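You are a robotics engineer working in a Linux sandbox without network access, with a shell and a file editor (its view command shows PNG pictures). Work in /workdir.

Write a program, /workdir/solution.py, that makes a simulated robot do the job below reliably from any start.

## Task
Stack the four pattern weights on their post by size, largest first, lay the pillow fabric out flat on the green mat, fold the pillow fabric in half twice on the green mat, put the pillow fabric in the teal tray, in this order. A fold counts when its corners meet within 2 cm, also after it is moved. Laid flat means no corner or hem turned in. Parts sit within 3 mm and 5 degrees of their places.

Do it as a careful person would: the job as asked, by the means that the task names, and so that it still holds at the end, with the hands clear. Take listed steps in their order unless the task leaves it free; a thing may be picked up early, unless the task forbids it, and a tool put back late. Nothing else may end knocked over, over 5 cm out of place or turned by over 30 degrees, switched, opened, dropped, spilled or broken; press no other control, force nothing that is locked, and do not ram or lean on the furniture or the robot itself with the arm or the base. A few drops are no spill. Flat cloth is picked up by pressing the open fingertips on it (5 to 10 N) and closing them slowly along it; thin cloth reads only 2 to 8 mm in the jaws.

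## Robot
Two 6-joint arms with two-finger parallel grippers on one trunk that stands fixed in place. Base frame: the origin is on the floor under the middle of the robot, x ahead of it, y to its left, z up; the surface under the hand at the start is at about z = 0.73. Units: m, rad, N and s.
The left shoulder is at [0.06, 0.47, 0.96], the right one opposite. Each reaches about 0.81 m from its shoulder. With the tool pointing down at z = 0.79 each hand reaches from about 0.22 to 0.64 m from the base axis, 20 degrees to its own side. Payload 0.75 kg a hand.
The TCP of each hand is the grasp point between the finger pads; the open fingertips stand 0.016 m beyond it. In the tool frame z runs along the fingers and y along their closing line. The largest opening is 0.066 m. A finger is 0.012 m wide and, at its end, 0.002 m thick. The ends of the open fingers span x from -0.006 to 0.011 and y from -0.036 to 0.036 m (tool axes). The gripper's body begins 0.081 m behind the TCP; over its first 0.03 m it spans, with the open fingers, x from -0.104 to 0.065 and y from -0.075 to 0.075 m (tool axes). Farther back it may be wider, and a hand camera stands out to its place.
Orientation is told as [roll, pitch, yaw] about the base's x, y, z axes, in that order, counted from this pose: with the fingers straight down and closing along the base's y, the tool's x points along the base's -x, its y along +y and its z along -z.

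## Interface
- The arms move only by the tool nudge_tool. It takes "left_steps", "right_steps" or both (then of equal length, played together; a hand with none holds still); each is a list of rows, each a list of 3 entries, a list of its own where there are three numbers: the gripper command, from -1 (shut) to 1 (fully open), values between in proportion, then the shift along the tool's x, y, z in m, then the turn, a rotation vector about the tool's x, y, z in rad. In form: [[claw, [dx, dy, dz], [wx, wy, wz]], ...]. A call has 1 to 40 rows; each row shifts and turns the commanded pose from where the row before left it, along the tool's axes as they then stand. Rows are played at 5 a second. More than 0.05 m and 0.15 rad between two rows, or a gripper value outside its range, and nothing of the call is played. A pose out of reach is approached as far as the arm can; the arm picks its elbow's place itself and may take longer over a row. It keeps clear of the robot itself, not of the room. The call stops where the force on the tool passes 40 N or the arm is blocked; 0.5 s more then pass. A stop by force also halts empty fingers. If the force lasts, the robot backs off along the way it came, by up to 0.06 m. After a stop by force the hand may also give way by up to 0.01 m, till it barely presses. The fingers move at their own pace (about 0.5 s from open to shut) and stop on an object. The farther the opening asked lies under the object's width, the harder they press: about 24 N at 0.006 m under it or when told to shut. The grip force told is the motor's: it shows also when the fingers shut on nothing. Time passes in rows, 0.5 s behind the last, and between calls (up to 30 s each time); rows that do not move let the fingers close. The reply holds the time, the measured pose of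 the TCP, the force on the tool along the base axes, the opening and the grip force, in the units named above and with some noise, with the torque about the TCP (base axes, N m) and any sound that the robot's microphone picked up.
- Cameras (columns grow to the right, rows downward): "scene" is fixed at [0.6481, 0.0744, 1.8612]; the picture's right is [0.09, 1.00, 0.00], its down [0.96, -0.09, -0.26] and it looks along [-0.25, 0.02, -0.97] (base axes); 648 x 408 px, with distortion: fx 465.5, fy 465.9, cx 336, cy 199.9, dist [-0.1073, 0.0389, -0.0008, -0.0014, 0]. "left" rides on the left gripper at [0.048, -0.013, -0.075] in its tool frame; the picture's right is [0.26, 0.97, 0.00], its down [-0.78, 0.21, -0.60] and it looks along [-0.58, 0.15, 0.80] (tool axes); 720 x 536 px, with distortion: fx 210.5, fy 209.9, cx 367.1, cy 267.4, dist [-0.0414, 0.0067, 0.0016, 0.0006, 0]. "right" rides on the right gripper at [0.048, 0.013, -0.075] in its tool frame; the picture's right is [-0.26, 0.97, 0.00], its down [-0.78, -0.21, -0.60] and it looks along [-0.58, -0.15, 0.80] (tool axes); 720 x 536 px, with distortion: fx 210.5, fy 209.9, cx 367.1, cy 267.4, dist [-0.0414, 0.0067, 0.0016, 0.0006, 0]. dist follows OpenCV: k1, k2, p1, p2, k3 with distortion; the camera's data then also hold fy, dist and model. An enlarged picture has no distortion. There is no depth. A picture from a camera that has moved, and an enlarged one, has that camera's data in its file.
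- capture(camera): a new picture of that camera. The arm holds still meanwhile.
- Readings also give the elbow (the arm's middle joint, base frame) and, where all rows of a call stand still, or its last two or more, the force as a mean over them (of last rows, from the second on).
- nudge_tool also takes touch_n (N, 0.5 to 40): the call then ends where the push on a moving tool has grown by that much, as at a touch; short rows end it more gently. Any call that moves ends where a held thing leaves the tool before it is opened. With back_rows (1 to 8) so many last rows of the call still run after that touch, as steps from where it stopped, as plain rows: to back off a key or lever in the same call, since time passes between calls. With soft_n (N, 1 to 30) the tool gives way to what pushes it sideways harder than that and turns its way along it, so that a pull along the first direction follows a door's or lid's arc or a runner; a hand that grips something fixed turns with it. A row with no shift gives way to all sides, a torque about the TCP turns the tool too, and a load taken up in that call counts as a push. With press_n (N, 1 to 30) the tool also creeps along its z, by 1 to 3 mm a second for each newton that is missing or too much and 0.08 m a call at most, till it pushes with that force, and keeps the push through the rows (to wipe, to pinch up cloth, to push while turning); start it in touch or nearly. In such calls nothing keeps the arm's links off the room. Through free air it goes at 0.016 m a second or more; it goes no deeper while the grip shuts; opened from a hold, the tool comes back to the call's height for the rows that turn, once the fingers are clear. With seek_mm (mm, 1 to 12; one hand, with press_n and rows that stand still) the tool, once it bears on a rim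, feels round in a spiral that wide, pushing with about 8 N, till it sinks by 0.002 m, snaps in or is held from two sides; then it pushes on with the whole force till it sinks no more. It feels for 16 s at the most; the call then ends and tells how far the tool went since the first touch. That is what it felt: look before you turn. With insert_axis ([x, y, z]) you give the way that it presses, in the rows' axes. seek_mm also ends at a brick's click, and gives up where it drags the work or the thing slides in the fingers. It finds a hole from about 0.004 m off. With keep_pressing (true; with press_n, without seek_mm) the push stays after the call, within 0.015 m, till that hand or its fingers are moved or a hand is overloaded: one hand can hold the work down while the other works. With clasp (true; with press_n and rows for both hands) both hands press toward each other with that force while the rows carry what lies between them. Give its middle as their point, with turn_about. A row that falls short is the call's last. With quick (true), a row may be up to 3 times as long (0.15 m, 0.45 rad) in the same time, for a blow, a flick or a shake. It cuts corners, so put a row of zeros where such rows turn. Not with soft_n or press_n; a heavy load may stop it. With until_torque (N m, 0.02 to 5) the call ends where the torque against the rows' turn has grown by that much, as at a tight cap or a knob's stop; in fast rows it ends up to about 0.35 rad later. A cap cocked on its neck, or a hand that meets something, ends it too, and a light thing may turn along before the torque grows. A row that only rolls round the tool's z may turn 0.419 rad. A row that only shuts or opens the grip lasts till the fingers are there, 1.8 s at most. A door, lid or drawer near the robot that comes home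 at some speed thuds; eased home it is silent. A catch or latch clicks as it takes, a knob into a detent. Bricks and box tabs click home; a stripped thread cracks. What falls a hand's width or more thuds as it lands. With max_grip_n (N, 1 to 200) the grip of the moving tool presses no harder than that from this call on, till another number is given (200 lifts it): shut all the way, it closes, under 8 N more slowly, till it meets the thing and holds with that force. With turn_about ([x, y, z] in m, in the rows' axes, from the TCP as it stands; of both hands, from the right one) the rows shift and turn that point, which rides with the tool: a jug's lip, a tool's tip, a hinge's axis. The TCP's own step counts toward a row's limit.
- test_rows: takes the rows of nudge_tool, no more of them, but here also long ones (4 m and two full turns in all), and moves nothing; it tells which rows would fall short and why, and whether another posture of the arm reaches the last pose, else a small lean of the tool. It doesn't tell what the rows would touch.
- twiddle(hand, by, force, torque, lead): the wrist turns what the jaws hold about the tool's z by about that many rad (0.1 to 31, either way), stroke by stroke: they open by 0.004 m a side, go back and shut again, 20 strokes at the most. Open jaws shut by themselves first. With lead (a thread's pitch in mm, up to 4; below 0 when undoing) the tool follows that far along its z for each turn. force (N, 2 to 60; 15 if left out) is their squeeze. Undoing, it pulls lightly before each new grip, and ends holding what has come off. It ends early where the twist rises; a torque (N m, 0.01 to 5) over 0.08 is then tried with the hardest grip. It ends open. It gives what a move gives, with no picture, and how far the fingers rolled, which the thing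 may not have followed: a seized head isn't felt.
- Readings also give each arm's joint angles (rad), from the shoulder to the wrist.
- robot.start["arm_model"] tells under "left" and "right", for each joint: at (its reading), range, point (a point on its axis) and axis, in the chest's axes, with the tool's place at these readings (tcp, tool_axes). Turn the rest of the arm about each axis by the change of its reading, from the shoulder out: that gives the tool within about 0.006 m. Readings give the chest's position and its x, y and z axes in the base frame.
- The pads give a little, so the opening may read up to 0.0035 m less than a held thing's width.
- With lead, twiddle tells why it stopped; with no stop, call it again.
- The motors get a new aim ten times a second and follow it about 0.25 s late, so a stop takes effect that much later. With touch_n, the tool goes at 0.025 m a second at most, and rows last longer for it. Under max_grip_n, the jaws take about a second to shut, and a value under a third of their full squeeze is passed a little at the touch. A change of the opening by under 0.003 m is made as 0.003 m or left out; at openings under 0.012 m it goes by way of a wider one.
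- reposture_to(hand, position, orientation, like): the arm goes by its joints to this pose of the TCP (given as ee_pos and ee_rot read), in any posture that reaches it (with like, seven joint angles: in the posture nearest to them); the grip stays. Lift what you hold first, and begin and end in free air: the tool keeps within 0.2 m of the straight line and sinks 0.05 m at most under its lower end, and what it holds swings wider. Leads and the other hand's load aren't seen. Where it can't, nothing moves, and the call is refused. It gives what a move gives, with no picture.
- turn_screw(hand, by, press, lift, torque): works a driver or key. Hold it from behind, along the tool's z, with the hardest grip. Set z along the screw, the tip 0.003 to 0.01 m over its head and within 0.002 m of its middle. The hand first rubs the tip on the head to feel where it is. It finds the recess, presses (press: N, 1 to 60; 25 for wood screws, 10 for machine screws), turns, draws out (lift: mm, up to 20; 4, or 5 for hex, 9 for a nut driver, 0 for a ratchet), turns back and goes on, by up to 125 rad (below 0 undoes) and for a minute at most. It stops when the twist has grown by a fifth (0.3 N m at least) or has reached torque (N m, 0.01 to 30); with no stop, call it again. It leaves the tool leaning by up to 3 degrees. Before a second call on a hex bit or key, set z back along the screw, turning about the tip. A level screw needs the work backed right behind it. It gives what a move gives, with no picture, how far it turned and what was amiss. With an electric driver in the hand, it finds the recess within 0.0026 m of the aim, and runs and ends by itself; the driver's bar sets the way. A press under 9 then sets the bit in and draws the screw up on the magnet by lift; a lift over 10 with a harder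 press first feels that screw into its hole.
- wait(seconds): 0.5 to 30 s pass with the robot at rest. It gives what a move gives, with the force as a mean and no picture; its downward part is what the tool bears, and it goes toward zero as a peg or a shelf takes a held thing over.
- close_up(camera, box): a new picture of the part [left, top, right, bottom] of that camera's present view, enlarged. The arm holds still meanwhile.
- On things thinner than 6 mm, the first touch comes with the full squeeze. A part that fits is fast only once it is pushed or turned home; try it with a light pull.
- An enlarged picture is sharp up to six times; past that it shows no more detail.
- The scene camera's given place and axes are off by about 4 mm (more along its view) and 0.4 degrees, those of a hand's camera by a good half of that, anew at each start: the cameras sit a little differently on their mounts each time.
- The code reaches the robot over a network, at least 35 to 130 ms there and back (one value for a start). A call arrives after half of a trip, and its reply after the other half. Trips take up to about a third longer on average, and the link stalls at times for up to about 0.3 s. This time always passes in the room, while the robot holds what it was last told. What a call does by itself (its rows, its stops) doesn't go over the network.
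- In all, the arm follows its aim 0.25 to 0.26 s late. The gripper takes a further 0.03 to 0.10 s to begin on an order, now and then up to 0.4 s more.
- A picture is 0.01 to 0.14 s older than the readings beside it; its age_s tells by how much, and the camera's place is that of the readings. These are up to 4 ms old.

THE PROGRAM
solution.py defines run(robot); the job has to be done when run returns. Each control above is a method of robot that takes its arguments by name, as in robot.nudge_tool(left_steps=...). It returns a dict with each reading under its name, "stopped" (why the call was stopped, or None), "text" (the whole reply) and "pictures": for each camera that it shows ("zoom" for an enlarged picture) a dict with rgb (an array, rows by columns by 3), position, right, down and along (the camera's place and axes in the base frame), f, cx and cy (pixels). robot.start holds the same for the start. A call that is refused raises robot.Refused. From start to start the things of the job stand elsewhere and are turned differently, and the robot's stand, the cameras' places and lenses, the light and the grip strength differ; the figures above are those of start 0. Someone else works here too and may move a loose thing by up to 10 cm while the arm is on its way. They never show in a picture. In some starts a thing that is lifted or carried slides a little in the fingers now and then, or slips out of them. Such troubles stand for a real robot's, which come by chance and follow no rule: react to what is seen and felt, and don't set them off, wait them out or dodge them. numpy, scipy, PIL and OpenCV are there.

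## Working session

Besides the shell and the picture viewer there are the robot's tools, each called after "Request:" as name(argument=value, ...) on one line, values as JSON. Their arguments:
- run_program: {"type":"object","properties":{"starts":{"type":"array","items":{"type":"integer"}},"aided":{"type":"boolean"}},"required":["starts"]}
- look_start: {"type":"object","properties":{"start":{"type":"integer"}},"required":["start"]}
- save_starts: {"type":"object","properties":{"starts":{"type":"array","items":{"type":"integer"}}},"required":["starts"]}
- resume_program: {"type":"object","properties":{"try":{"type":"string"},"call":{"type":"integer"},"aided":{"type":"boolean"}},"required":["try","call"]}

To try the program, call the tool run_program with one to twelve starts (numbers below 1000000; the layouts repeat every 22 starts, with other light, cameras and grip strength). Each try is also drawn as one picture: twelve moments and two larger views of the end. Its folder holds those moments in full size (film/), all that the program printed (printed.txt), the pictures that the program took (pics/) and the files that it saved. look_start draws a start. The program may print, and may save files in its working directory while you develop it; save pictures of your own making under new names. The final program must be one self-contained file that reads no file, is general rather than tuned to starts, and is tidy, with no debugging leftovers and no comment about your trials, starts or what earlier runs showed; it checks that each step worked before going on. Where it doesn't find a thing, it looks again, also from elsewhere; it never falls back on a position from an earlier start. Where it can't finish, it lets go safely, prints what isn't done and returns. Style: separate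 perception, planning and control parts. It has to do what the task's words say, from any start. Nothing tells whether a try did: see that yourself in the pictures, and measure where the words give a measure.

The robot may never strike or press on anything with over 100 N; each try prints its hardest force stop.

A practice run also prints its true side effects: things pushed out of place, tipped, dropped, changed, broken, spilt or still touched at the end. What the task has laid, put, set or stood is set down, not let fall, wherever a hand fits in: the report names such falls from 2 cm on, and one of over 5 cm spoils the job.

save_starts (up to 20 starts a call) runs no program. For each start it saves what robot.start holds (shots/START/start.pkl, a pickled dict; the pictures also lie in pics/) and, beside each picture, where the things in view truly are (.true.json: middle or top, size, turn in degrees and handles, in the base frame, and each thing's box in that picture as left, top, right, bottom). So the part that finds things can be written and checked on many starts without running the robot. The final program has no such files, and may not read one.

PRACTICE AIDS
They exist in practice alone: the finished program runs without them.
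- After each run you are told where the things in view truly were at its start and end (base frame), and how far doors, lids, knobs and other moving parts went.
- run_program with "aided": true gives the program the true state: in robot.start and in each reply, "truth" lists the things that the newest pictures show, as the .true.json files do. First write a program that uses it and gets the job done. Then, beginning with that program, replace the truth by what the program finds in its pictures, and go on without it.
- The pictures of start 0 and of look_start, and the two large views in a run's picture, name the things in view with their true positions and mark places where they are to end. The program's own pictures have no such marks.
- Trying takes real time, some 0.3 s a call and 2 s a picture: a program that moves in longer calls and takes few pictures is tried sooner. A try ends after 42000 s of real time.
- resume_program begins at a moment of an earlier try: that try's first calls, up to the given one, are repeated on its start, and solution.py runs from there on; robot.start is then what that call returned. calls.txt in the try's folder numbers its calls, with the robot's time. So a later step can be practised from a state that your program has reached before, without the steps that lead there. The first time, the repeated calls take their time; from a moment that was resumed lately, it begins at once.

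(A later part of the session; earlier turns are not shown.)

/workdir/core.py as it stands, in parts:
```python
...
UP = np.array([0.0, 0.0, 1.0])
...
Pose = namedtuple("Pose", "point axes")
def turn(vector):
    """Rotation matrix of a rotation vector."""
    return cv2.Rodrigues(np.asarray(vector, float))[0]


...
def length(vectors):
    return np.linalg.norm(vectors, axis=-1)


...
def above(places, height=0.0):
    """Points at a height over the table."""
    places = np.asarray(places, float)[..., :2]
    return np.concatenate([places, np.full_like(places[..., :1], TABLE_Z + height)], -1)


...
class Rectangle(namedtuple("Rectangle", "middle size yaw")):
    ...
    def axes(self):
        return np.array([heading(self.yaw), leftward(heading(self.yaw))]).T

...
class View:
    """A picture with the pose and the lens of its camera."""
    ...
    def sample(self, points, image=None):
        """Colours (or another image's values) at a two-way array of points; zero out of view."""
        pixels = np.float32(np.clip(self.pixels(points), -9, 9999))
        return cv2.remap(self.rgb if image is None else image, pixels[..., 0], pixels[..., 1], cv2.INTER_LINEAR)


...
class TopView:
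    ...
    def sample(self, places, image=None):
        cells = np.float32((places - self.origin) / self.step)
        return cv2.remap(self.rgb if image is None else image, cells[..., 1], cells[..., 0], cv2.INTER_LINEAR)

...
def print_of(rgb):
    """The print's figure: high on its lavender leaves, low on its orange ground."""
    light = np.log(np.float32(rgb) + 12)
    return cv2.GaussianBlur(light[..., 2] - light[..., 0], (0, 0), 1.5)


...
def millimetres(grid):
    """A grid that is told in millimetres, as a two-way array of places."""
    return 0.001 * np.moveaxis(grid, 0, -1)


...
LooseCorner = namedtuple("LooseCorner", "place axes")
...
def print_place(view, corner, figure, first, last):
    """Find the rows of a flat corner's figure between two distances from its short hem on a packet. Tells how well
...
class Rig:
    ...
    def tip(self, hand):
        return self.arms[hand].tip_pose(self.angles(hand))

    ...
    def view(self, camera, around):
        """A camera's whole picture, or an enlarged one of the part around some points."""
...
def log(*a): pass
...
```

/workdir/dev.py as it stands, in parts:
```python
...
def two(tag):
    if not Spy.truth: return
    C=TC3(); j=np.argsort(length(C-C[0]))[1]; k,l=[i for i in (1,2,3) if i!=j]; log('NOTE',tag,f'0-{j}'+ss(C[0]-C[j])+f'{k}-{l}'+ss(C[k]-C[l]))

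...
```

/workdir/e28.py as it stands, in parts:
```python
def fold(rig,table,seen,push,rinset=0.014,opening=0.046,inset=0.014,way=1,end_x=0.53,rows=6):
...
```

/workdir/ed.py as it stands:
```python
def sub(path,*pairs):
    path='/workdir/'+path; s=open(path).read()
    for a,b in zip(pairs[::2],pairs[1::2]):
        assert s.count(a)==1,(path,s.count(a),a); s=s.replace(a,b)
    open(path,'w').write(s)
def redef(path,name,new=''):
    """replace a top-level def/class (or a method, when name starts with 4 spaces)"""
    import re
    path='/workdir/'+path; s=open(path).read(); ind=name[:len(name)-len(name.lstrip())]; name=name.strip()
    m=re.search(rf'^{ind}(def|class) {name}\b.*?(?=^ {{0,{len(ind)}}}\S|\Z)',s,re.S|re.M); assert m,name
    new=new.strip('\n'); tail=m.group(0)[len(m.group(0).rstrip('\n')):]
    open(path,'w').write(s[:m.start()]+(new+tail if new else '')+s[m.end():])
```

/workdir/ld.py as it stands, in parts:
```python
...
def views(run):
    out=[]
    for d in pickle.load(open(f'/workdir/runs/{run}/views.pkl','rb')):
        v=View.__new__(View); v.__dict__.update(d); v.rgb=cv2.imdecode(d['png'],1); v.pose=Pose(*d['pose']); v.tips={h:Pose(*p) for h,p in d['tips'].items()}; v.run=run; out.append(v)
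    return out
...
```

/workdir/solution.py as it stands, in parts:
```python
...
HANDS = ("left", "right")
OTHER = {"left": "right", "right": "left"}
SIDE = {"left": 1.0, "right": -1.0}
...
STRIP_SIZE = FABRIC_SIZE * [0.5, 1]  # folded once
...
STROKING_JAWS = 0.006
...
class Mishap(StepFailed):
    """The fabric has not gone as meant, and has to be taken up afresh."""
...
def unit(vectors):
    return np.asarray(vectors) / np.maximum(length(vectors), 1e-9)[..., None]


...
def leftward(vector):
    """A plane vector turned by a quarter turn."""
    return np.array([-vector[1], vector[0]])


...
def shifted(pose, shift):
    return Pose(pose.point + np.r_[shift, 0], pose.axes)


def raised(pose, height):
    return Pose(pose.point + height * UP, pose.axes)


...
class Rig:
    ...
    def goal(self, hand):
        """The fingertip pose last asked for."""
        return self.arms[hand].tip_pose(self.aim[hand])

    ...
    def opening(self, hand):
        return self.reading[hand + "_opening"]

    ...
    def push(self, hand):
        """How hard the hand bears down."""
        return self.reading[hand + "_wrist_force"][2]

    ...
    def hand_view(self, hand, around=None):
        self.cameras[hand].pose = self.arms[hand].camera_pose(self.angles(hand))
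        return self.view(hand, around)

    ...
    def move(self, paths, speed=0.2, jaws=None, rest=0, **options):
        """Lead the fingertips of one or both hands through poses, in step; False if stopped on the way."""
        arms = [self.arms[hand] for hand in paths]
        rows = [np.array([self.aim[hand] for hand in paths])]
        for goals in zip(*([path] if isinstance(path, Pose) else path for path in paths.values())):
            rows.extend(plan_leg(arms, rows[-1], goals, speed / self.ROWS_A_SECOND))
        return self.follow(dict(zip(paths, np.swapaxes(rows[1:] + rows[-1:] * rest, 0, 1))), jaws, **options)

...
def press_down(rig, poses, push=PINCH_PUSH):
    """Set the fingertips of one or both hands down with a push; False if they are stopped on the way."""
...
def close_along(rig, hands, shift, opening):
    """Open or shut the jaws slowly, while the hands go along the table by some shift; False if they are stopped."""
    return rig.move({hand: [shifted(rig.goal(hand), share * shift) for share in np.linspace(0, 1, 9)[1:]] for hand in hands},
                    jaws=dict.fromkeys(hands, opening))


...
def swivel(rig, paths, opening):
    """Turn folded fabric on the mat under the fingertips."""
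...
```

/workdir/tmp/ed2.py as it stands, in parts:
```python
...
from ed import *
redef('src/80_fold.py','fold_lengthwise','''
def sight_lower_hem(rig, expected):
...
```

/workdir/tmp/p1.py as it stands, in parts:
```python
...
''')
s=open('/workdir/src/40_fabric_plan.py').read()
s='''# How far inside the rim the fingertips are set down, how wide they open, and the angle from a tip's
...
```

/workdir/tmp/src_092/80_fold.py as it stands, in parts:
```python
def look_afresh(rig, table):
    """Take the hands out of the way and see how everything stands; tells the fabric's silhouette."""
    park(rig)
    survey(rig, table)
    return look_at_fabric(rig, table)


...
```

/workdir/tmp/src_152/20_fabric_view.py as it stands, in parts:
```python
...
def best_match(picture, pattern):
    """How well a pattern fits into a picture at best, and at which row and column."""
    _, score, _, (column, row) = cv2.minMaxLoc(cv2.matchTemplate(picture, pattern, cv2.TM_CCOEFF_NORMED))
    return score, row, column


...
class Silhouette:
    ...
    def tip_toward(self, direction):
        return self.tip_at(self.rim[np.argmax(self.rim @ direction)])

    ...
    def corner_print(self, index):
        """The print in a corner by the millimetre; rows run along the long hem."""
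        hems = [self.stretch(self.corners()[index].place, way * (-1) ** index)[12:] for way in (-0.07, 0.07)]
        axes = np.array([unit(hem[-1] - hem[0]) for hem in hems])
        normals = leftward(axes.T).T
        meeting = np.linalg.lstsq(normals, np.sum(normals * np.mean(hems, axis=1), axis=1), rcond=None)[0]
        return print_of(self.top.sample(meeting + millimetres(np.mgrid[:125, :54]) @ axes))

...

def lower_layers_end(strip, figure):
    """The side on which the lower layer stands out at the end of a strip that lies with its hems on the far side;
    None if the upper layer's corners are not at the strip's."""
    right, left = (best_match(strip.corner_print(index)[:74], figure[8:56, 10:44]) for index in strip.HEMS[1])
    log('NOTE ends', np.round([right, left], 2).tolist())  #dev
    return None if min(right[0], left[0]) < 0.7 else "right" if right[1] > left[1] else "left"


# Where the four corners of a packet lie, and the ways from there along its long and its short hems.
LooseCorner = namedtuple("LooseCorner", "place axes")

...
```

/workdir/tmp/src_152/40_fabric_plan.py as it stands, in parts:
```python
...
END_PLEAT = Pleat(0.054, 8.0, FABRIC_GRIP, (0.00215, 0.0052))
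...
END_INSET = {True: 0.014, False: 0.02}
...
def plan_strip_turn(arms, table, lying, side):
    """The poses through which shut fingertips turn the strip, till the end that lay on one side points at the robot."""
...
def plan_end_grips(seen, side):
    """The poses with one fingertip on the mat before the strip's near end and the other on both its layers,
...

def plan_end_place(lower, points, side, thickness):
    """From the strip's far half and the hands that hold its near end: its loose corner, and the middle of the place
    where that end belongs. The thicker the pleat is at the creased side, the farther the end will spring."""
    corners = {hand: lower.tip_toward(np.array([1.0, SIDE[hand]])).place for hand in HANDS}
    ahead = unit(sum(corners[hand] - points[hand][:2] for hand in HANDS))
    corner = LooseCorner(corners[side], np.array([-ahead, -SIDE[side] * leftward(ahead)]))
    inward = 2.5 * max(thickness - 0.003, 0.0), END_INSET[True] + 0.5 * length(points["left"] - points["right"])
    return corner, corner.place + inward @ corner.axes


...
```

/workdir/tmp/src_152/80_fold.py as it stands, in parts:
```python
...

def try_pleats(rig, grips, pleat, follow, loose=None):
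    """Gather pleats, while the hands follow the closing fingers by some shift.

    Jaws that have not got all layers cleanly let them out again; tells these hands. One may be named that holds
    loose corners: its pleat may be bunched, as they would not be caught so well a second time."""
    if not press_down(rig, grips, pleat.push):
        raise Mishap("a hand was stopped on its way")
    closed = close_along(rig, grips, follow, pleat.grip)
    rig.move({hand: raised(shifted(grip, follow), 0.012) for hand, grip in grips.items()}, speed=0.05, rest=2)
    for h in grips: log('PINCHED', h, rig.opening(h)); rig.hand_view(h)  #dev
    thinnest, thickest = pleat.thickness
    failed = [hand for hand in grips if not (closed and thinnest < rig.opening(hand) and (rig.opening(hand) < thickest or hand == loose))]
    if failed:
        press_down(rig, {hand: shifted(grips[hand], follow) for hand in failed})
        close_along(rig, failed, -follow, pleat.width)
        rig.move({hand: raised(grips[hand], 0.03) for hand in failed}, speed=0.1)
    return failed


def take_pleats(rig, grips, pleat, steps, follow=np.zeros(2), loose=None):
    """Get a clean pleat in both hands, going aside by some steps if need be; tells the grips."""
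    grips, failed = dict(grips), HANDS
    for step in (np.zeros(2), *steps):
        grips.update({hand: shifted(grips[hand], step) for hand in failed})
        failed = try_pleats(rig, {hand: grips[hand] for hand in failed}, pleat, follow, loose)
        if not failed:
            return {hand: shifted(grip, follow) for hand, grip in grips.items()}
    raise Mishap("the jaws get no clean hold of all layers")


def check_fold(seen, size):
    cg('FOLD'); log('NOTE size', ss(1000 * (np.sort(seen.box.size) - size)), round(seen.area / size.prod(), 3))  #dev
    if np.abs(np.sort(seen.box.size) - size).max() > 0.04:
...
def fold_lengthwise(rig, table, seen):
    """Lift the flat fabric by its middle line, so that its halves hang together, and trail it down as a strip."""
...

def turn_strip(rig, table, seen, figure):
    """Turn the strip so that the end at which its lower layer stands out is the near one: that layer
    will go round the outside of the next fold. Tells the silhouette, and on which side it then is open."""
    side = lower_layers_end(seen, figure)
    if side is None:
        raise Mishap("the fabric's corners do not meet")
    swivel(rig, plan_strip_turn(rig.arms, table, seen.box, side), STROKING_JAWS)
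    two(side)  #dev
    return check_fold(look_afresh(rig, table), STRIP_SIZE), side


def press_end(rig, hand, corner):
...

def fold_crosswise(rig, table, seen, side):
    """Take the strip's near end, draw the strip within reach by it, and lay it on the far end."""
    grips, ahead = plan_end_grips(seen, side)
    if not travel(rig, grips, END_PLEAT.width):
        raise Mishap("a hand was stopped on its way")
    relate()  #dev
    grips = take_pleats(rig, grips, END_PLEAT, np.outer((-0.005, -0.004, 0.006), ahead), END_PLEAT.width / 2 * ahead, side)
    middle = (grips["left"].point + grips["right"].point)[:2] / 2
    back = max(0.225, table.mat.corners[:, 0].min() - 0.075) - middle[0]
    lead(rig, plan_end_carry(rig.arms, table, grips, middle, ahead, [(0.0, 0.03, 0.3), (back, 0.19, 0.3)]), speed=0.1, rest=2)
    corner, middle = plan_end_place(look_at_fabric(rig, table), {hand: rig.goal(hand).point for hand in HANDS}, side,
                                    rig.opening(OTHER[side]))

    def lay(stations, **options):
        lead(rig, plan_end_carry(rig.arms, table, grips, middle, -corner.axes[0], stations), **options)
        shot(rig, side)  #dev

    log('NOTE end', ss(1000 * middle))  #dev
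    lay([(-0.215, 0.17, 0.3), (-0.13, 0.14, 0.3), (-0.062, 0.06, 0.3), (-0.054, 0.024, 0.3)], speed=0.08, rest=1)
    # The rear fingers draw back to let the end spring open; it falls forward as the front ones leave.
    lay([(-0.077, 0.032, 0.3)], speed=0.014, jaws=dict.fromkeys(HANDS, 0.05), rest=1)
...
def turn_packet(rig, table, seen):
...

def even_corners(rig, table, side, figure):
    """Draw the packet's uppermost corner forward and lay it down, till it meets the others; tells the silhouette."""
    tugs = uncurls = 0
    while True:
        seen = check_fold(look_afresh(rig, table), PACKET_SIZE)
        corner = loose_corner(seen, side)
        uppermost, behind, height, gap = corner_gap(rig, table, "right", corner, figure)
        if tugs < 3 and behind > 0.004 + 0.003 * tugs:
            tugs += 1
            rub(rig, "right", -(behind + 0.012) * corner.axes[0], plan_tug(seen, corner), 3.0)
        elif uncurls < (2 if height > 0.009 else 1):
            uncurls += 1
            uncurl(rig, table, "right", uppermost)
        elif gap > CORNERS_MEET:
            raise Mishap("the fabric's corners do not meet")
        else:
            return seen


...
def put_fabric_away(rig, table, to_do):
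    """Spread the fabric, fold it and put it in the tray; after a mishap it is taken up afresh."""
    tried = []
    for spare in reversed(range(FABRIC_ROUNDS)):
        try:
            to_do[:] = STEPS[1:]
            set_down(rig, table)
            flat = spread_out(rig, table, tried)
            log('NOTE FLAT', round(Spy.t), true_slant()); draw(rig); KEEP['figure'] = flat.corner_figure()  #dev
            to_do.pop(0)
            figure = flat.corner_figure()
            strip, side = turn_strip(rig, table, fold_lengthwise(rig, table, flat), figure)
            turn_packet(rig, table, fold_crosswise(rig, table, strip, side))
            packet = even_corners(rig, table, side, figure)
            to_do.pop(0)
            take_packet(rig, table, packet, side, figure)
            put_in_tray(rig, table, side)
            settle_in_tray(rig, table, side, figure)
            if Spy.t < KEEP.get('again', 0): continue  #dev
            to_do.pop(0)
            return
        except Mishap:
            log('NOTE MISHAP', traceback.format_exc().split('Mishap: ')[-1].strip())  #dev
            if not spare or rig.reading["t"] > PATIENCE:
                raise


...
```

```bash
cd /workdir && cp -r src tmp/src_153 && cat > tmp/ed1.py <<'EOF'
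import sys; sys.path.insert(0,'/workdir')
from ed import *
redef('src/20_fabric_view.py','uppermost_corner','''
def uppermost_corner(views, corner, figure):
    """The corner of a packet's uppermost layer, found by laying the print of a flat corner on it; None if it does not show."""
    def surface(along, across, yaw, height, sag, curl, flap):
        """The points of a corner, by the millimetre, that sags and then curls up toward its short hem, most at its tip."""
        rows, columns = grid = np.mgrid[:60, :36]
        slopes = (np.interp(rows, [19, 25, 41, 47], [curl, sag, sag, 0.0])
                  + flap * np.interp(rows, [19, 25], [1, 0]) * np.interp(columns, [0, 24], [1, 0]))
        short, rise = (np.cumsum(part[::-1], axis=0)[::-1] for part in (1 - np.cos(slopes), np.sin(slopes)))
        places = millimetres(grid + np.array([along + short, across + 0 * short])) @ corner.axes @ turn(yaw * UP)[:2, :2]
        return above(corner.place + places) + 0.001 * (height + rise[..., None]) * UP

    def misfit(shape):
        shown = [print_of(view.sample(surface(*shape))) for view in views]
        return -np.mean([np.corrcoef(seen[part].ravel(), figure[part].ravel())[0, 1]
                         for seen, part in product(shown, (np.s_[2:16, 2:18], np.s_[2:25, 2:36], np.s_[2:60, 2:36]))])

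    log('NOTE ruck', np.round(print_place(views[0], corner, figure, 45, 125), 2).tolist())  #dev
    if print_place(views[0], corner, figure, 45, 125)[0] < 0.6:  # it is rucked, and the next layer shows in its place
        return None
    flat = print_place(views[0], corner, figure, 26, 76)[1:]
    first = np.array(min((flat + rest for rest in product((4, 8, 12, 16), (-0.4, -0.1, 0.2), np.arange(-0.5, 1.3, 0.25), (0,))),
                         key=misfit))
    simplex = np.vstack([first, first + np.diag([1.5, 1.5, 0.04, 2, 0.15, 0.15, 0.2])])
    fit = minimize(misfit, first, method="Nelder-Mead", options=dict(initial_simplex=simplex, xatol=0.01))
    log('NOTE fit', round(-fit.fun, 2), fit.x[3:].round(1))  #dev
    return surface(*fit.x)[0, 0] if fit.fun < -0.78 else None
''')
EOF
python3 tmp/ed1.py && ./mk.py && cat > tmp/gapchk.py <<'EOF'
import sys; sys.path.insert(0,'/workdir')
from ld import *
import core,time; core.log=lambda *a:0
from multiprocessing import Pool
D=pickle.load(open('/workdir/tmp/gap.pkl','rb'))
def load(d):
    V=[]
    for x in d['views']:
        v=View.__new__(View); v.__dict__.update(x); v.rgb=cv2.imdecode(x['rgb'],1); v.pose=Pose(*x['pose']); V.append(v)
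    return V,LooseCorner(*d['corner']),d['fig']
def one(d):
    V,c,f=load(d); t=time.time(); U=core.uppermost_corner(V,c,f)
    return [np.nan]*4 if U is None else [*(1000*c.axes@(U-d['C'][0])[:2]),1000*(U-d['C'][0])[2],time.time()-t]
if __name__=='__main__':
    e=np.array(Pool(2).map(one,D)); ok=length(e[:,:3])<30; print(len(e),np.isfinite(e[:,0]).sum(),ok.sum(),e[ok].mean(0),e[ok].std(0))
EOF
python3 tmp/gapchk.py; cat tmp/f2.py; cat tmp/kink.py | head -40
```

```text
93 87 87 [-0.3761  0.6699  0.478   0.397 ] [2.2016 1.6179 3.6722 0.0697]
import sys,re; sys.path.insert(0,'/workdir')
from ld import *
ss=lambda v:'['+','.join(f'{x:3.0f}' for x in v)+']'
for r in sum((runs(p+'_*') for p in sys.argv[1:]),[]):
    L=open(f'runs/{r}/log.txt').read().splitlines()
    if not any('NOTE end' in l for l in L): continue
    V=views(r); off=state(r)['keep']['off']; num=lambda l:int(l[1:].split()[0])
    C=lambda v:1000*(np.array(v.truth['pillow fabric']['own_corners'])+off)
    for l in L:
        if 'NOTE near' not in l: continue
        n=num(l); e=next((num(x) for x in L if 'NOTE end' in x and n<num(x)<n+60),None)
        if e is None: continue
        C0=C([v for v in V if v.n<=n][-1]); k=np.argsort(C0[:,0]); mv=sorted(k[:2],key=lambda i:C0[i,0]); c0,c3=mv; c1,c2=sorted(k[2:],key=lambda i:abs(i-c0)==2)
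        pv=[v for v in V if n<v.n<e and v.hand]; sh=[v for v in V if e<v.n<e+8 and v.hand][:3]
        if len(sh)<3: continue
        h=sh[0].hand; a=unit(np.r_[(C0[c2]-C0[c3])[:2],0]); R=np.array([a,-SIDE[h]*np.r_[leftward(a[:2]),0],UP])
        g=[v for v in pv if v.hand==h][-1]; T=lambda v,hh=h:1000*v.tips[hh].point; F=C(sh[2]); S=C(sh[0])
        print(r[:3],r.split('start')[1],n,h[0],len(pv),'o',round(1e4*g.opening[h]),round(1e4*pv[-1].opening[OTHER[h]]),'pre3',ss(R@(C0[c3]-T(g)))[:8],'0',ss(R@(C0[c0]-T(g)))[:8],'held3',ss(R@(C(g)[c3]-T(g))),'0',ss(R@(C(g)[c0]-T(g))),'hand',ss(R@(T(sh[0])-S[c2])),'3',ss(R@(S[c3]-T(sh[0]))),'end3',ss(R@(F[c3]-F[c2])),'0',ss(R@(F[c0]-F[c2])),'1',ss(R@(F[c1]-F[c2]))[:8])
import sys,re; sys.path.insert(0,'/workdir')
from ld import *
ss=lambda v:'['+','.join(f'{x:3.0f}' for x in np.ravel(v))+']'
for r in sum((runs(p+'_*') for p in sys.argv[1:]),[]):
    L=open(f'runs/{r}/log.txt').read().splitlines(); num=lambda l:int(l[1:].split()[0])
    F=[num(l) for l in L if 'NOTE FLAT' in l]
    if not F: continue
    V=pickle.load(open(f'runs/{r}/views.pkl','rb')); C=lambda n:1000*(np.array([v for v in V if v['n']<=n][-1]['truth']['pillow fabric']['own_corners'])-[0,0,.73])
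    for n in F:
        e=next((num(l) for l in L if 'NOTE ends' in l and n<num(l)<n+60),None)
        if e is None: continue
        A,B=C(n),C(e); k=np.argsort(A[:,0]); nr,nl=sorted(k[:2],key=lambda i:A[i,1]); fr,fl=sorted(k[2:],key=lambda i:A[i,1])
        y=unit(B[fl,:2]-B[fr,:2]); x=-leftward(y); d=[(B[a]-B[b])[:2]@np.array([y,x]).T for a,b in ((nr,fr),(nl,fl))]
        s=np.sign(d[0][0]+d[1][0]); hid,out=((0,1) if s>0 else (1,0)); near=[nr,nl]; far=[fr,fl]
        print(r[:3],r[-2:],n,'LR'[hid],'flat z hid',ss(A[[near[hid],far[hid]],2]),'out',ss(A[[near[out],far[out]],2]),'hems',ss([length((A[nl]-A[nr])[:2]),length((A[fl]-A[fr])[:2])]),'| hid',ss(d[hid]*[s,-1]),'z',ss(B[[near[hid],far[hid]],2]),'out',ss(d[out]*[s,-1]),'z',ss(B[[near[out],far[out]],2]))
```

```bash
cd /workdir && cat > tmp/ed1.py <<'EOF'
import sys; sys.path.insert(0,'/workdir')
from ed import *
redef('src/20_fabric_view.py','lower_layers_end','''
def lower_layers_end(strip, figure):
    """On which side and how far the lower layer stands out at the end of a strip that lies with its hems on the far
    side; None if the upper layer's corners are not at the strip's."""
    right, left = (best_match(strip.corner_print(index)[:74], figure[8:56, 10:44]) for index in strip.HEMS[1])
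    log('NOTE ends', np.round([right, left], 2).tolist())  #dev
    if min(right[0], left[0]) < 0.8:
        return None
    return "right" if right[1] > left[1] else "left", 0.001 * abs(right[1] - left[1])
''')
redef('src/40_fabric_plan.py','plan_end_place','''
def plan_end_place(lower, points, side, overhang, thickness):
    """From the strip's far half and the hands that hold its near end: its loose corner, and the middle of the place
    where that end belongs. The less its lower layer stood out, and the thicker the pleat is at the creased side,
    the farther the end will spring."""
    corners = {hand: lower.tip_toward(np.array([1.0, SIDE[hand]])).place for hand in HANDS}
    ahead = unit(sum(corners[hand] - points[hand][:2] for hand in HANDS))
    corner = LooseCorner(corners[side], np.array([-ahead, -SIDE[side] * leftward(ahead)]))
    spring = 0.7 * np.clip(0.01 - overhang, -0.006, 0.004) + 2.5 * max(thickness - 0.003, 0.0)
    return corner, corner.place + (spring, END_INSET[True] + 0.5 * length(points["left"] - points["right"])) @ corner.axes
''')
redef('src/80_fold.py','try_pleats','''
def try_pleats(rig, grips, pleat, follow, lenient=()):
    """Gather pleats, while the hands follow the closing fingers by some shift.

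    Jaws that have not got all layers cleanly let them out again; tells these hands. The lenient ones keep a bunched pleat."""
    if not press_down(rig, grips, pleat.push):
        raise Mishap("a hand was stopped on its way")
    for hand in grips:
        if rig.push(hand) > 20:
            log('NOTE ease', hand, rig.push(hand))  #dev
            rig.move({hand: raised(rig.goal(hand), 0.0012)})
    closed = close_along(rig, grips, follow, pleat.grip)
    rig.move({hand: raised(shifted(grip, follow), 0.012) for hand, grip in grips.items()}, speed=0.05, rest=2)
    for h in grips: log('PINCHED', h, rig.opening(h)); rig.hand_view(h)  #dev
    thinnest, thickest = pleat.thickness
    failed = [hand for hand in grips if not (closed and thinnest < rig.opening(hand) < (np.inf if hand in lenient else thickest))]
    if failed:
        press_down(rig, {hand: shifted(grips[hand], follow) for hand in failed})
        close_along(rig, failed, -follow, pleat.width)
        rig.move({hand: raised(grips[hand], 0.03) for hand in failed}, speed=0.1)
    return failed
''')
redef('src/80_fold.py','take_pleats','''
def take_pleats(rig, grips, pleat, steps, follow=np.zeros(2), lenient=()):
    """Get a clean pleat in both hands, going aside by some steps if need be; tells the grips."""
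    grips, failed = dict(grips), HANDS
    for count, step in enumerate((np.zeros(2), *steps)):
        grips.update({hand: shifted(grips[hand], step) for hand in failed})
        failed = try_pleats(rig, {hand: grips[hand] for hand in failed}, pleat, follow, lenient if count < len(steps) else HANDS)
        if not failed:
            return {hand: shifted(grip, follow) for hand, grip in grips.items()}
    raise Mishap("the jaws get no clean hold of all layers")
''')
redef('src/80_fold.py','turn_strip','''
def turn_strip(rig, table, seen, figure):
    """Turn the strip so that the end at which its lower layer stands out is the near one: that layer will go round
    the outside of the next fold. Tells on which side the strip then is open, and how far the layer stands out."""
    end = lower_layers_end(seen, figure)
    if end is None:
        raise Mishap("the fabric's corners do not meet")
    swivel(rig, plan_strip_turn(rig.arms, table, seen.box, end[0]), STROKING_JAWS)
    two(end[0])  #dev
    return end
''')
sub('src/80_fold.py',
'''def fold_crosswise(rig, table, seen, side):''','''def fold_crosswise(rig, table, side, overhang):''',
'''    grips, ahead = plan_end_grips(seen, side)
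''','''    grips, ahead = plan_end_grips(check_fold(look_afresh(rig, table), STRIP_SIZE), side)
''',
'''    grips = take_pleats(rig, grips, END_PLEAT, np.outer((-0.005, -0.004, 0.006), ahead), END_PLEAT.width / 2 * ahead, side)
''','''    # The loose corners would not be caught so well a second time.
    grips = take_pleats(rig, grips, END_PLEAT, np.outer((-0.005, -0.004, 0.006), ahead), END_PLEAT.width / 2 * ahead, [side])
''',
'''side,
                                    rig.opening(OTHER[side]))''','''side,
                                    overhang, rig.opening(OTHER[side]))''',
'''            strip, side = turn_strip(rig, table, fold_lengthwise(rig, table, flat), figure)
            turn_packet(rig, table, fold_crosswise(rig, table, strip, side))
            packet = even_corners(rig, table, side, figure)
''','''            side, overhang = turn_strip(rig, table, fold_lengthwise(rig, table, flat), figure)
            turn_packet(rig, table, fold_crosswise(rig, table, side, overhang))
            packet = even_corners(rig, table, side, figure, kinked=True)
''',
'''def even_corners(rig, table, side, figure):''','''def even_corners(rig, table, side, figure, kinked=False):''',
'''        elif uncurls < (2 if height > 0.009 else 1):''','''        elif uncurls < kinked + (height > 0.009):''',
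)
EOF
python3 tmp/ed1.py && ./mk.py && python3 tmp/undef.py solution.py; ls runs | sed 's/_.*//' | uniq -c | tail -14; python3 tmp/kink.py 149 150 151 152
```

```text
unused local waves in phases
unused local run in find_rim
unused local across in hem_corners
unused local run in __init__
unused local local in hanging_tip
unused local lowest in overreach
unused local share in plan_leg
unused local ahead in plan_tray_entry
unused local floor in plan_heap_grip
unused local pull in plan_stretch
unused local point in plan_end_carry
unused local chest in __init__
unused local again in press_down
unused local view in seek_weight
unused local ahead in hold_out
unused local across in hold_out
unused local closed in try_pleats
unused local thinnest in try_pleats
unused local thickest in try_pleats
unused local step in take_pleats
unused globals ['run']
unused methods []
      1 140
      1 141
      1 142
      1 143
      1 144
      1 145
      1 146
      1 147
      1 148
     10 149
     12 150
     12 151
     12 152
     12 153
150 45 156 R flat z hid [  1,  3] out [  2,  1] hems [438,431] | hid [  6,  2] z [  3,  4] out [ 13,  7] z [  7,  7]
150 46 120 R flat z hid [  1,  1] out [  1,  1] hems [433,428] | hid [ 10,  6] z [  1,  1] out [  7,  3] z [  1,  5]
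150 47 150 R flat z hid [  1,  1] out [  4,  1] hems [431,429] | hid [  4,  5] z [  4,  7] out [ 11,  6] z [  1,  1]
150 48 191 R flat z hid [  1,  1] out [  1,  1] hems [431,438] | hid [ 16,-14] z [  4,  1] out [ 17,  5] z [  1,  1]
150 49 176 R flat z hid [  1,  1] out [  5,  1] hems [430,434] | hid [  7,  5] z [  1,  1] out [ 16,  1] z [  1,  1]
150 50 146 R flat z hid [  1,  1] out [  4,  1] hems [434,434] | hid [  7,  7] z [  3,  6] out [  9,  6] z [  1,  2]
150 51 109 R flat z hid [  1,  1] out [  2,  2] hems [433,437] | hid [ 11,  3] z [  1,  1] out [  9,  4] z [  1,  3]
150 52 195 R flat z hid [  1,  1] out [  1,  1] hems [431,435] | hid [  9,  3] z [  2,  1] out [  8,  4] z [  1,  1]
150 54 165 R flat z hid [  1,  1] out [  2,  2] hems [434,433] | hid [ 11,  4] z [  1,  1] out [  8,  2] z [  1,  6]
150 55 127 R flat z hid [  1,  1] out [  2,  1] hems [424,436] | hid [  9,  6] z [  1,  1] out [  8,  1] z [  1,  6]
150 56 170 R flat z hid [  1,  1] out [  1,  1] hems [435,429] | hid [  8,  7] z [  1,  3] out [ 11,  5] z [  9,  6]
151 57 117 R flat z hid [  1,  1] out [  1,  1] hems [427,434] | hid [ 12,  5] z [  1,  1] out [ 13,  6] z [  1,  1]
151 57 401 R flat z hid [  1,  3] out [  1,  1] hems [429,431] | hid [ 39, 27] z [  0,  1] out [ 12,  1] z [  1,  1]
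151 58 177 R flat z hid [  1,  1] out [  2,  1] hems [431,430] | hid [  8,  9] z [  1,  1] out [ 10,  8] z [  1,  1]
151 58 470 L flat z hid [  3,  5] out [  1, 17] hems [434,425] | hid [ 15,  2] z [  1,  5] out [ 13, 17] z [ 12, 17]
151 58 761 L flat z hid [  2,  2] out [  1, 19] hems [429,423] | hid [ 10,  5] z [  1,  3] out [ 23, -1] z [  7, 20]
151 59 152 R flat z hid [  1,  1] out [  1,  1] hems [437,432] | hid [  4,  4] z [  1,  1] out [  9,  3] z [  1,  2]
151 59 563 L flat z hid [  6,  1] out [  1,  8] hems [428,430] | hid [ 13,  2] z [  1,  1] out [ 10, 11] z [  1,  6]
151 60 118 R flat z hid [  1,  1] out [  4,  1] hems [429,433] | hid [ 11,  4] z [  1,  1] out [ 12,  4] z [  1,  1]
151 60 529 R flat z hid [  2,  9] out [  3,  1] hems [432,441] | hid [ 10, 10] z [  1, 10] out [  6, -2] z [  1,  2]
151 61 134 L flat z hid [  1,  1] out [  1,  1] hems [430,435] | hid [  8, -1] z [  1,  1] out [ 10,  1] z [  1,  2]
151 61 411 L flat z hid [ 11,  4] out [  1,  1] hems [428,427] | hid [  5,  9] z [  1,  9] out [ 15,  3] z [  2,  1]
151 62 130 R flat z hid [  2,  1] out [  4,  1] hems [431,437] | hid [ 11,  7] z [  1,  1] out [  9,  4] z [  1,  1]
151 62 512 R flat z hid [  7,  8] out [  1,  1] hems [420,436] | hid [ 22, -5] z [  1,  7] out [ 10,  1] z [  1,  1]
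151 63 119 R flat z hid [  1,  1] out [  1,  1] hems [427,436] | hid [ 13,  0] z [  1,  1] out [ 10,  9] z [  1,  2]
151 63 402 R flat z hid [  1,  7] out [  2,  1] hems [429,436] | hid [  9, -3] z [  1,  7] out [  7,  1] z [  1,  1]
151 64 241 R flat z hid [  1,  1] out [  7,  1] hems [435,433] | hid [ 15, -1] z [ 11,  5] out [ 14,  4] z [  1,  1]
151 64 525 L flat z hid [  8,  2] out [  5, 16] hems [430,431] | hid [ 13,  7] z [  1,  2] out [ 18,  5] z [  4, 19]
151 65 805 L flat z hid [  1,  3] out [  1, 15] hems [428,423] | hid [  7,  1] z [  1,  4] out [ 14, -2] z [  3, 15]
151 65 1052 L flat z hid [  1,  1] out [  1, 13] hems [431,429] | hid [ 27, 12] z [  6,  1] out [ 15,  2] z [  1, 13]
151 66 709 L flat z hid [ 17,  1] out [  1,  7] hems [425,424] | hid [  6, -2] z [  1,  2] out [  9,  4] z [ 11,  9]
151 67 200 R flat z hid [  1,  1] out [  1,  1] hems [434,432] | hid [ 10,  3] z [  1,  1] out [  9,  5] z [  1,  1]
151 68 106 R flat z hid [  1,  1] out [  1,  1] hems [435,436] | hid [ 11,  4] z [  1,  2] out [  8,  3] z [  1,  4]
152 69 360 R flat z hid [  1,  1] out [  1,  1] hems [434,432] | hid [  7,  5] z [  1,  1] out [ 10,  1] z [  5,  1]
152 70 321 L flat z hid [  7,  6] out [  1,  5] hems [433,436] | hid [ 28, 11] z [  1,  6] out [ 12,  0] z [  1,  7]
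152 71 284 R flat z hid [  1,  1] out [  1,  1] hems [430,435] | hid [  3,  3] z [  1,  2] out [  6,  3] z [  1,  5]
152 75 214 R flat z hid [  1,  1] out [  1,  1] hems [434,436] | hid [ 11,  3] z [  1,  1] out [ 10,  3] z [  1,  1]
152 77 225 R flat z hid [  1,  1] out [  3,  1] hems [435,437] | hid [ 18,-13] z [  5,  1] out [ 18,  4] z [  1,  1]
152 78 255 R flat z hid [  1,  1] out [  1,  1] hems [430,434] | hid [ 14,  3] z [  1,  1] out [ 13,  5] z [  1,  1]
152 79 214 R flat z hid [  1,  1] out [  1,  1] hems [436,437] | hid [ 12,  3] z [  1,  1] out [ 13,  3] z [  1,  1]
152 80 390 L flat z hid [  1,  1] out [  3,  7] hems [430,436] | hid [ 12, -5] z [  1,  1] out [ 18, 10] z [  5, 16]
```

```bash
cd /workdir && cat tmp/t3.py tmp/hv.py ld.py; for a in 151_start57:401 151_start62:512 151_start65:1052 152_start70:321; do r=${a%:*}; n=${a#*:}; echo == $a; awk -v n=$n '{c=substr($1,2)+0; if (c>=n-3 && c<=n+32) print}' runs/$r/log.txt | grep -E "NOTE|PINCHED|fabric" | cut -c1-200; done
```

```text
import sys; sys.path.insert(0,'/workdir')
from ld import *
# t3.py NNN cols width start:first-last ...  (zoom top views only)
ims=[];lab=[]; w=int(sys.argv[3]); reach=float(os.environ.get('R',0.3))
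for a in sys.argv[4:]:
    s,rg=a.split(':'); a,b=map(int,rg.split('-')); r=f'{sys.argv[1]}_start{s}'; mat=Rectangle(*state(r)['keep']['mat'])
    for v in views(r):
        if v.kind=='scene_view' and v.focal[0]>560 and a<=v.n<=b:
            t=TopView(v,mat.middle,reach,2*reach/w); im=t.rgb.copy(); f=v.truth.get('pillow fabric')
            if f:
                off=mat.middle-v.truth['green mat']['top'][:2]
                for k,c in enumerate(f['own_corners']):
                    c=np.array(c)+np.r_[off,0]; p=hit_level(v.pose.point,(c-v.pose.point)[None])[0]
                    q=tuple(int(x) for x in ((p-t.origin)/t.step)[::-1]); cv2.circle(im,q,3,(0,0,255),-1); cv2.putText(im,f'{k}:{1000*(c[2]-.73):.0f}',(q[0]+4,q[1]),0,0.45,(0,255,255),1,cv2.LINE_AA)
            ims.append(im[int(w*.1):int(w*.9)]); lab.append(f'{s}:{v.n}')
sheet(ims,int(sys.argv[2]),labels=lab)
import sys; sys.path.insert(0,'/workdir')
from ld import *
# hv.py NNN cols start:a-b,...  hand views (upright crop) and zoomed scene views, with true corners
ims=[];lab=[]; cols=int(sys.argv[2]); w=1920//cols; R=float(os.environ.get('R',0.13))
for a in sys.argv[3:]:
    *rr,s,ns=a.split(':'); sys.argv[1]=(rr or [sys.argv[1]])[0]; r=glob.glob(f'/workdir/runs/{sys.argv[1]}_start{s}')+glob.glob(f'/workdir/runs/{sys.argv[1]}_start{s}_*'); r=os.path.basename(r[0]); K=state(r)['keep']; V=views(r)
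    for n in ns.split(','):
        a,b=map(int,(n.split('-')*2)[:2])
        for v in V:
            if not a<=v.n<=b or (not v.hand and (v.focal[0]<560 or os.environ.get("H"))): continue
            f=v.truth.get('pillow fabric'); C=np.array(f['own_corners'])+K['off'] if f else []
            if v.hand:
                im=v.rgb.copy(); Q=[np.ravel(v.pixels(c)) for c in C]
                if np.any(v.distortion): im=im[40:340,170:570]; Q=[q-[170,40] for q in Q]
                Q=[(np.array(im.shape[1::-1])-1-q)*w/im.shape[1] for q in Q]; im=cv2.resize(im[::-1,::-1],(w,w*im.shape[0]//im.shape[1]),interpolation=cv2.INTER_CUBIC)
            else:
                mid=hit_level(v.pose.point,v.rays(np.array([v.rgb.shape[1::-1]])/2))[0]; span=min(R*2,abs(v.pose.point[2]-.73)*v.rgb.shape[0]/2/v.focal[0]*1.15)
                t=TopView(v,mid,span,2*span/w); im=t.rgb[w//8:-w//8-1,:w].copy(); Q=[((hit_level(v.pose.point,(c-v.pose.point)[None])[0]-t.origin)/t.step)[::-1]-[0,w//8] for c in C]
            for k,(q,c) in enumerate(zip(Q,C)):
                q=tuple(int(x) for x in np.clip(q,-999,9999)); cv2.circle(im,q,2,(0,0,255),-1); cv2.putText(im,f'{k}',(q[0]+3,q[1]-2),0,0.45,(0,255,255),1,cv2.LINE_AA)
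            ims.append(im); lab.append(f'{s}:{v.n} {(v.hand or " ")[0]}')
sheet(ims,cols,labels=lab)
import os; os.environ['OMP_NUM_THREADS']='1'
import pickle, glob, json, sys, time
from core import *
from PIL import Image
np.set_printoptions(precision=4,suppress=True,linewidth=220)
def views(run):
    out=[]
    for d in pickle.load(open(f'/workdir/runs/{run}/views.pkl','rb')):
        v=View.__new__(View); v.__dict__.update(d); v.rgb=cv2.imdecode(d['png'],1); v.pose=Pose(*d['pose']); v.tips={h:Pose(*p) for h,p in d['tips'].items()}; v.run=run; out.append(v)
    return out
def state(run): return pickle.load(open(f'/workdir/runs/{run}/state.pkl','rb'))
def runs(pat): return sorted([os.path.basename(r) for r in glob.glob('/workdir/runs/'+pat) if os.path.exists(r+'/views.pkl')],key=lambda r:(r.split('_')[0],int(r.split('start')[1].split('_')[0])))
def start(i): return pickle.load(open(f'/workdir/shots/{i}/start.pkl','rb'))
def sheet(ims,cols,w=None,out='/workdir/tmp/a.png',labels=None):
    ims=[np.uint8(i*255) if i.dtype==bool else i for i in ims]
    ims=[np.ascontiguousarray(np.dstack([i]*3) if i.ndim==2 else i) for i in ims]
    if w: ims=[cv2.resize(i,(w,int(i.shape[0]*w/i.shape[1])),interpolation=cv2.INTER_AREA if w<i.shape[1] else cv2.INTER_CUBIC) for i in ims]
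    H=max(i.shape[0] for i in ims); W=max(i.shape[1] for i in ims); M=np.zeros((H*((len(ims)+cols-1)//cols),W*cols,3),np.uint8)
    for k,i in enumerate(ims):
        i=i.copy()
        if labels:
            for c,t in (((0,0,0),3),((255,255,0),1)): cv2.putText(i,str(labels[k]),(3,14),0,0.45,c,t,cv2.LINE_AA)
        M[H*(k//cols):H*(k//cols)+i.shape[0],W*(k%cols):W*(k%cols)+i.shape[1]]=i
    Image.fromarray(M).save(out)
def truth(i):
    out={}
    for p in glob.glob(f'/workdir/shots/{i}/pics/*true.json'):
        T=json.load(open(p)); T=[v for v in T.values() if isinstance(v,list)][0]; out.update({t['name']:t for t in T})
    return out
def rig0(i):
    class R: pass
    r=R(); r.start=start(i); return Rig(r)
== 151_start57:401
[401 575s 2207r]    fabric [[0.672, 0.162, 0.733], [0.634, -0.267, 0.731], [0.323, -0.248, 0.731], [0.367, 0.179, 0.731]] open 0.99 top 0.74 {}
[401 575s 2207r] NOTE oooo 10 13
[401 575s 2208r] NOTE FLAT 575 -1.0
[401 575s 2208r] NOTE P 
[404 582s 2213r] NOTE axis 0.85 2 0.0
[405 582s 2214r] NOTE axis 0.81 0 0.0
[408 589s 2255r] PINCHED left 0.0021
[409 589s 2257r] PINCHED right 0.0021
[418 601s 2324r]    fabric [[0.535, 0.172, 0.731], [0.501, -0.253, 0.731], [0.499, -0.265, 0.731], [0.505, 0.135, 0.73]] open 0.52 top 0.748 {}
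[418 601s 2324r] NOTE FOLD[34,425,0][6,400,-1]
[418 601s 2324r] NOTE size [15,11] 1.034
[418 601s 2324r] NOTE ends [[0.99, 20.0, 11.0], [0.56, 5.0, 9.0]]
[418 601s 2324r] NOTE MISHAP the fabric's corners do not meet
[422 604s 2329r]    fabric [[0.535, 0.172, 0.731], [0.501, -0.253, 0.731], [0.499, -0.265, 0.731], [0.505, 0.135, 0.73]] open 0.52 top 0.748 {}
[428 615s 2364r] PINCHED right 0.0022
== 151_start62:512
[512 769s 2999r]    fabric [[0.587, 0.202, 0.738], [0.605, -0.234, 0.731], [0.295, -0.251, 0.731], [0.28, 0.169, 0.737]] open 0.99 top 0.746 {}
[512 769s 2999r] NOTE oooo 10 15
[512 769s 3000r] NOTE FLAT 769 -1.0
[512 769s 3000r] NOTE P 
[515 776s 3004r] NOTE axis 0.72 1 0.0
[516 776s 3005r] NOTE axis 0.84 -2 0.0
[519 783s 3034r] PINCHED left 0.0019
[520 783s 3035r] PINCHED right 0.0019
[529 796s 3081r]    fabric [[0.449, 0.197, 0.737], [0.472, -0.236, 0.731], [0.472, -0.246, 0.731], [0.455, 0.175, 0.731]] open 0.52 top 0.746 {}
[529 796s 3081r] NOTE FOLD[-23,433,6][-17,421,0]
[529 796s 3081r] NOTE size [13,12] 1.028
[529 796s 3081r] NOTE ends [[0.97, 19.0, 11.0], [0.98, 8.0, 11.0]]
[535 812s 3116r] NOTE right 0-3[22,4,6]1-2[9,1,0]
[539 815s 3123r]    fabric [[0.709, -0.079, 0.737], [0.293, -0.086, 0.731], [0.284, -0.087, 0.731], [0.687, -0.083, 0.731]] open 0.51 top 0.752 {}
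[539 815s 3123r] NOTE FOLD[416,7,6][403,4,0]
[539 815s 3123r] NOTE size [12,7] 1.008
[540 823s 3127r] NOTE near [-9,-1,0]
== 151_start65:1052
[1052 1470s 5177r]    fabric [[0.59, -0.158, 0.731], [0.598, 0.271, 0.743], [0.302, 0.285, 0.731], [0.282, -0.146, 0.731]] open 0.97 top 0.743 {}
[1052 1470s 5177r] NOTE oooo 8 14
[1052 1470s 5177r] NOTE FLAT 1470 1.0
[1052 1470s 5177r] NOTE P 
[1055 1477s 5181r] NOTE axis 0.89 3 0.04
[1056 1477s 5182r] NOTE axis 0.79 0 0.0
[1059 1487s 5226r] PINCHED left 0.0019
[1060 1487s 5227r] PINCHED right 0.0019
[1069 1499s 5271r]    fabric [[0.446, -0.166, 0.731], [0.469, 0.264, 0.743], [0.468, 0.279, 0.731], [0.435, -0.138, 0.736]] open 0.52 top 0.747 {}
[1069 1499s 5271r] NOTE FOLD[-23,-430,-12][-33,-417,5]
[1069 1499s 5271r] NOTE size [14,12] 1.015
[1069 1499s 5271r] NOTE ends [[0.98, 8.0, 9.0], [0.98, 21.0, 10.0]]
[1075 1514s 5306r] NOTE left 0-3[27,13,-5]1-2[13,0,12]
[1079 1517s 5312r]    fabric [[0.704, 0.095, 0.731], [0.291, 0.097, 0.743], [0.278, 0.097, 0.731], [0.677, 0.082, 0.736]] open 0.5 top 0.749 {}
[1079 1517s 5312r] NOTE FOLD[413,-2,-12][399,-15,5]
[1079 1517s 5312r] NOTE size [9,5] 1.003
[1080 1524s 5316r] NOTE near [-13,0,-12]
== 152_start70:321
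[321 419s 1100r]    fabric [[0.599, -0.253, 0.736], [0.598, 0.183, 0.735], [0.289, 0.187, 0.731], [0.289, -0.246, 0.737]] open 0.99 top 0.738 {}
[321 419s 1100r] NOTE oooo 7 16
[321 419s 1101r] NOTE FLAT 419 1.0
[321 419s 1101r] NOTE P 
[324 425s 1104r] NOTE axis 0.88 1 0.04
[325 425s 1105r] NOTE axis 0.83 -1 0.04
[328 437s 1145r] PINCHED left 0.002
[329 437s 1146r] PINCHED right 0.002
[338 449s 1182r]    fabric [[0.46, -0.254, 0.736], [0.463, 0.182, 0.737], [0.463, 0.194, 0.731], [0.449, -0.226, 0.731]] open 0.53 top 0.745 {}
[338 449s 1182r] NOTE FOLD[-3,-436,-1][-14,-420,0]
[338 449s 1182r] NOTE size [13,15] 1.042
[338 449s 1182r] NOTE ends [[0.96, 9.0, 12.0], [0.97, 19.0, 11.0]]
[344 465s 1213r] NOTE left 0-3[28,12,5]1-2[11,-1,5]
[348 468s 1219r]    fabric [[0.716, 0.07, 0.736], [0.281, 0.066, 0.736], [0.27, 0.067, 0.731], [0.688, 0.058, 0.731]] open 0.52 top 0.746 {}
[348 468s 1219r] NOTE FOLD[435,4,0][418,-9,0]
[348 468s 1219r] NOTE size [11,12] 1.024
[349 475s 1223r] NOTE near [-11,1,-5]
```

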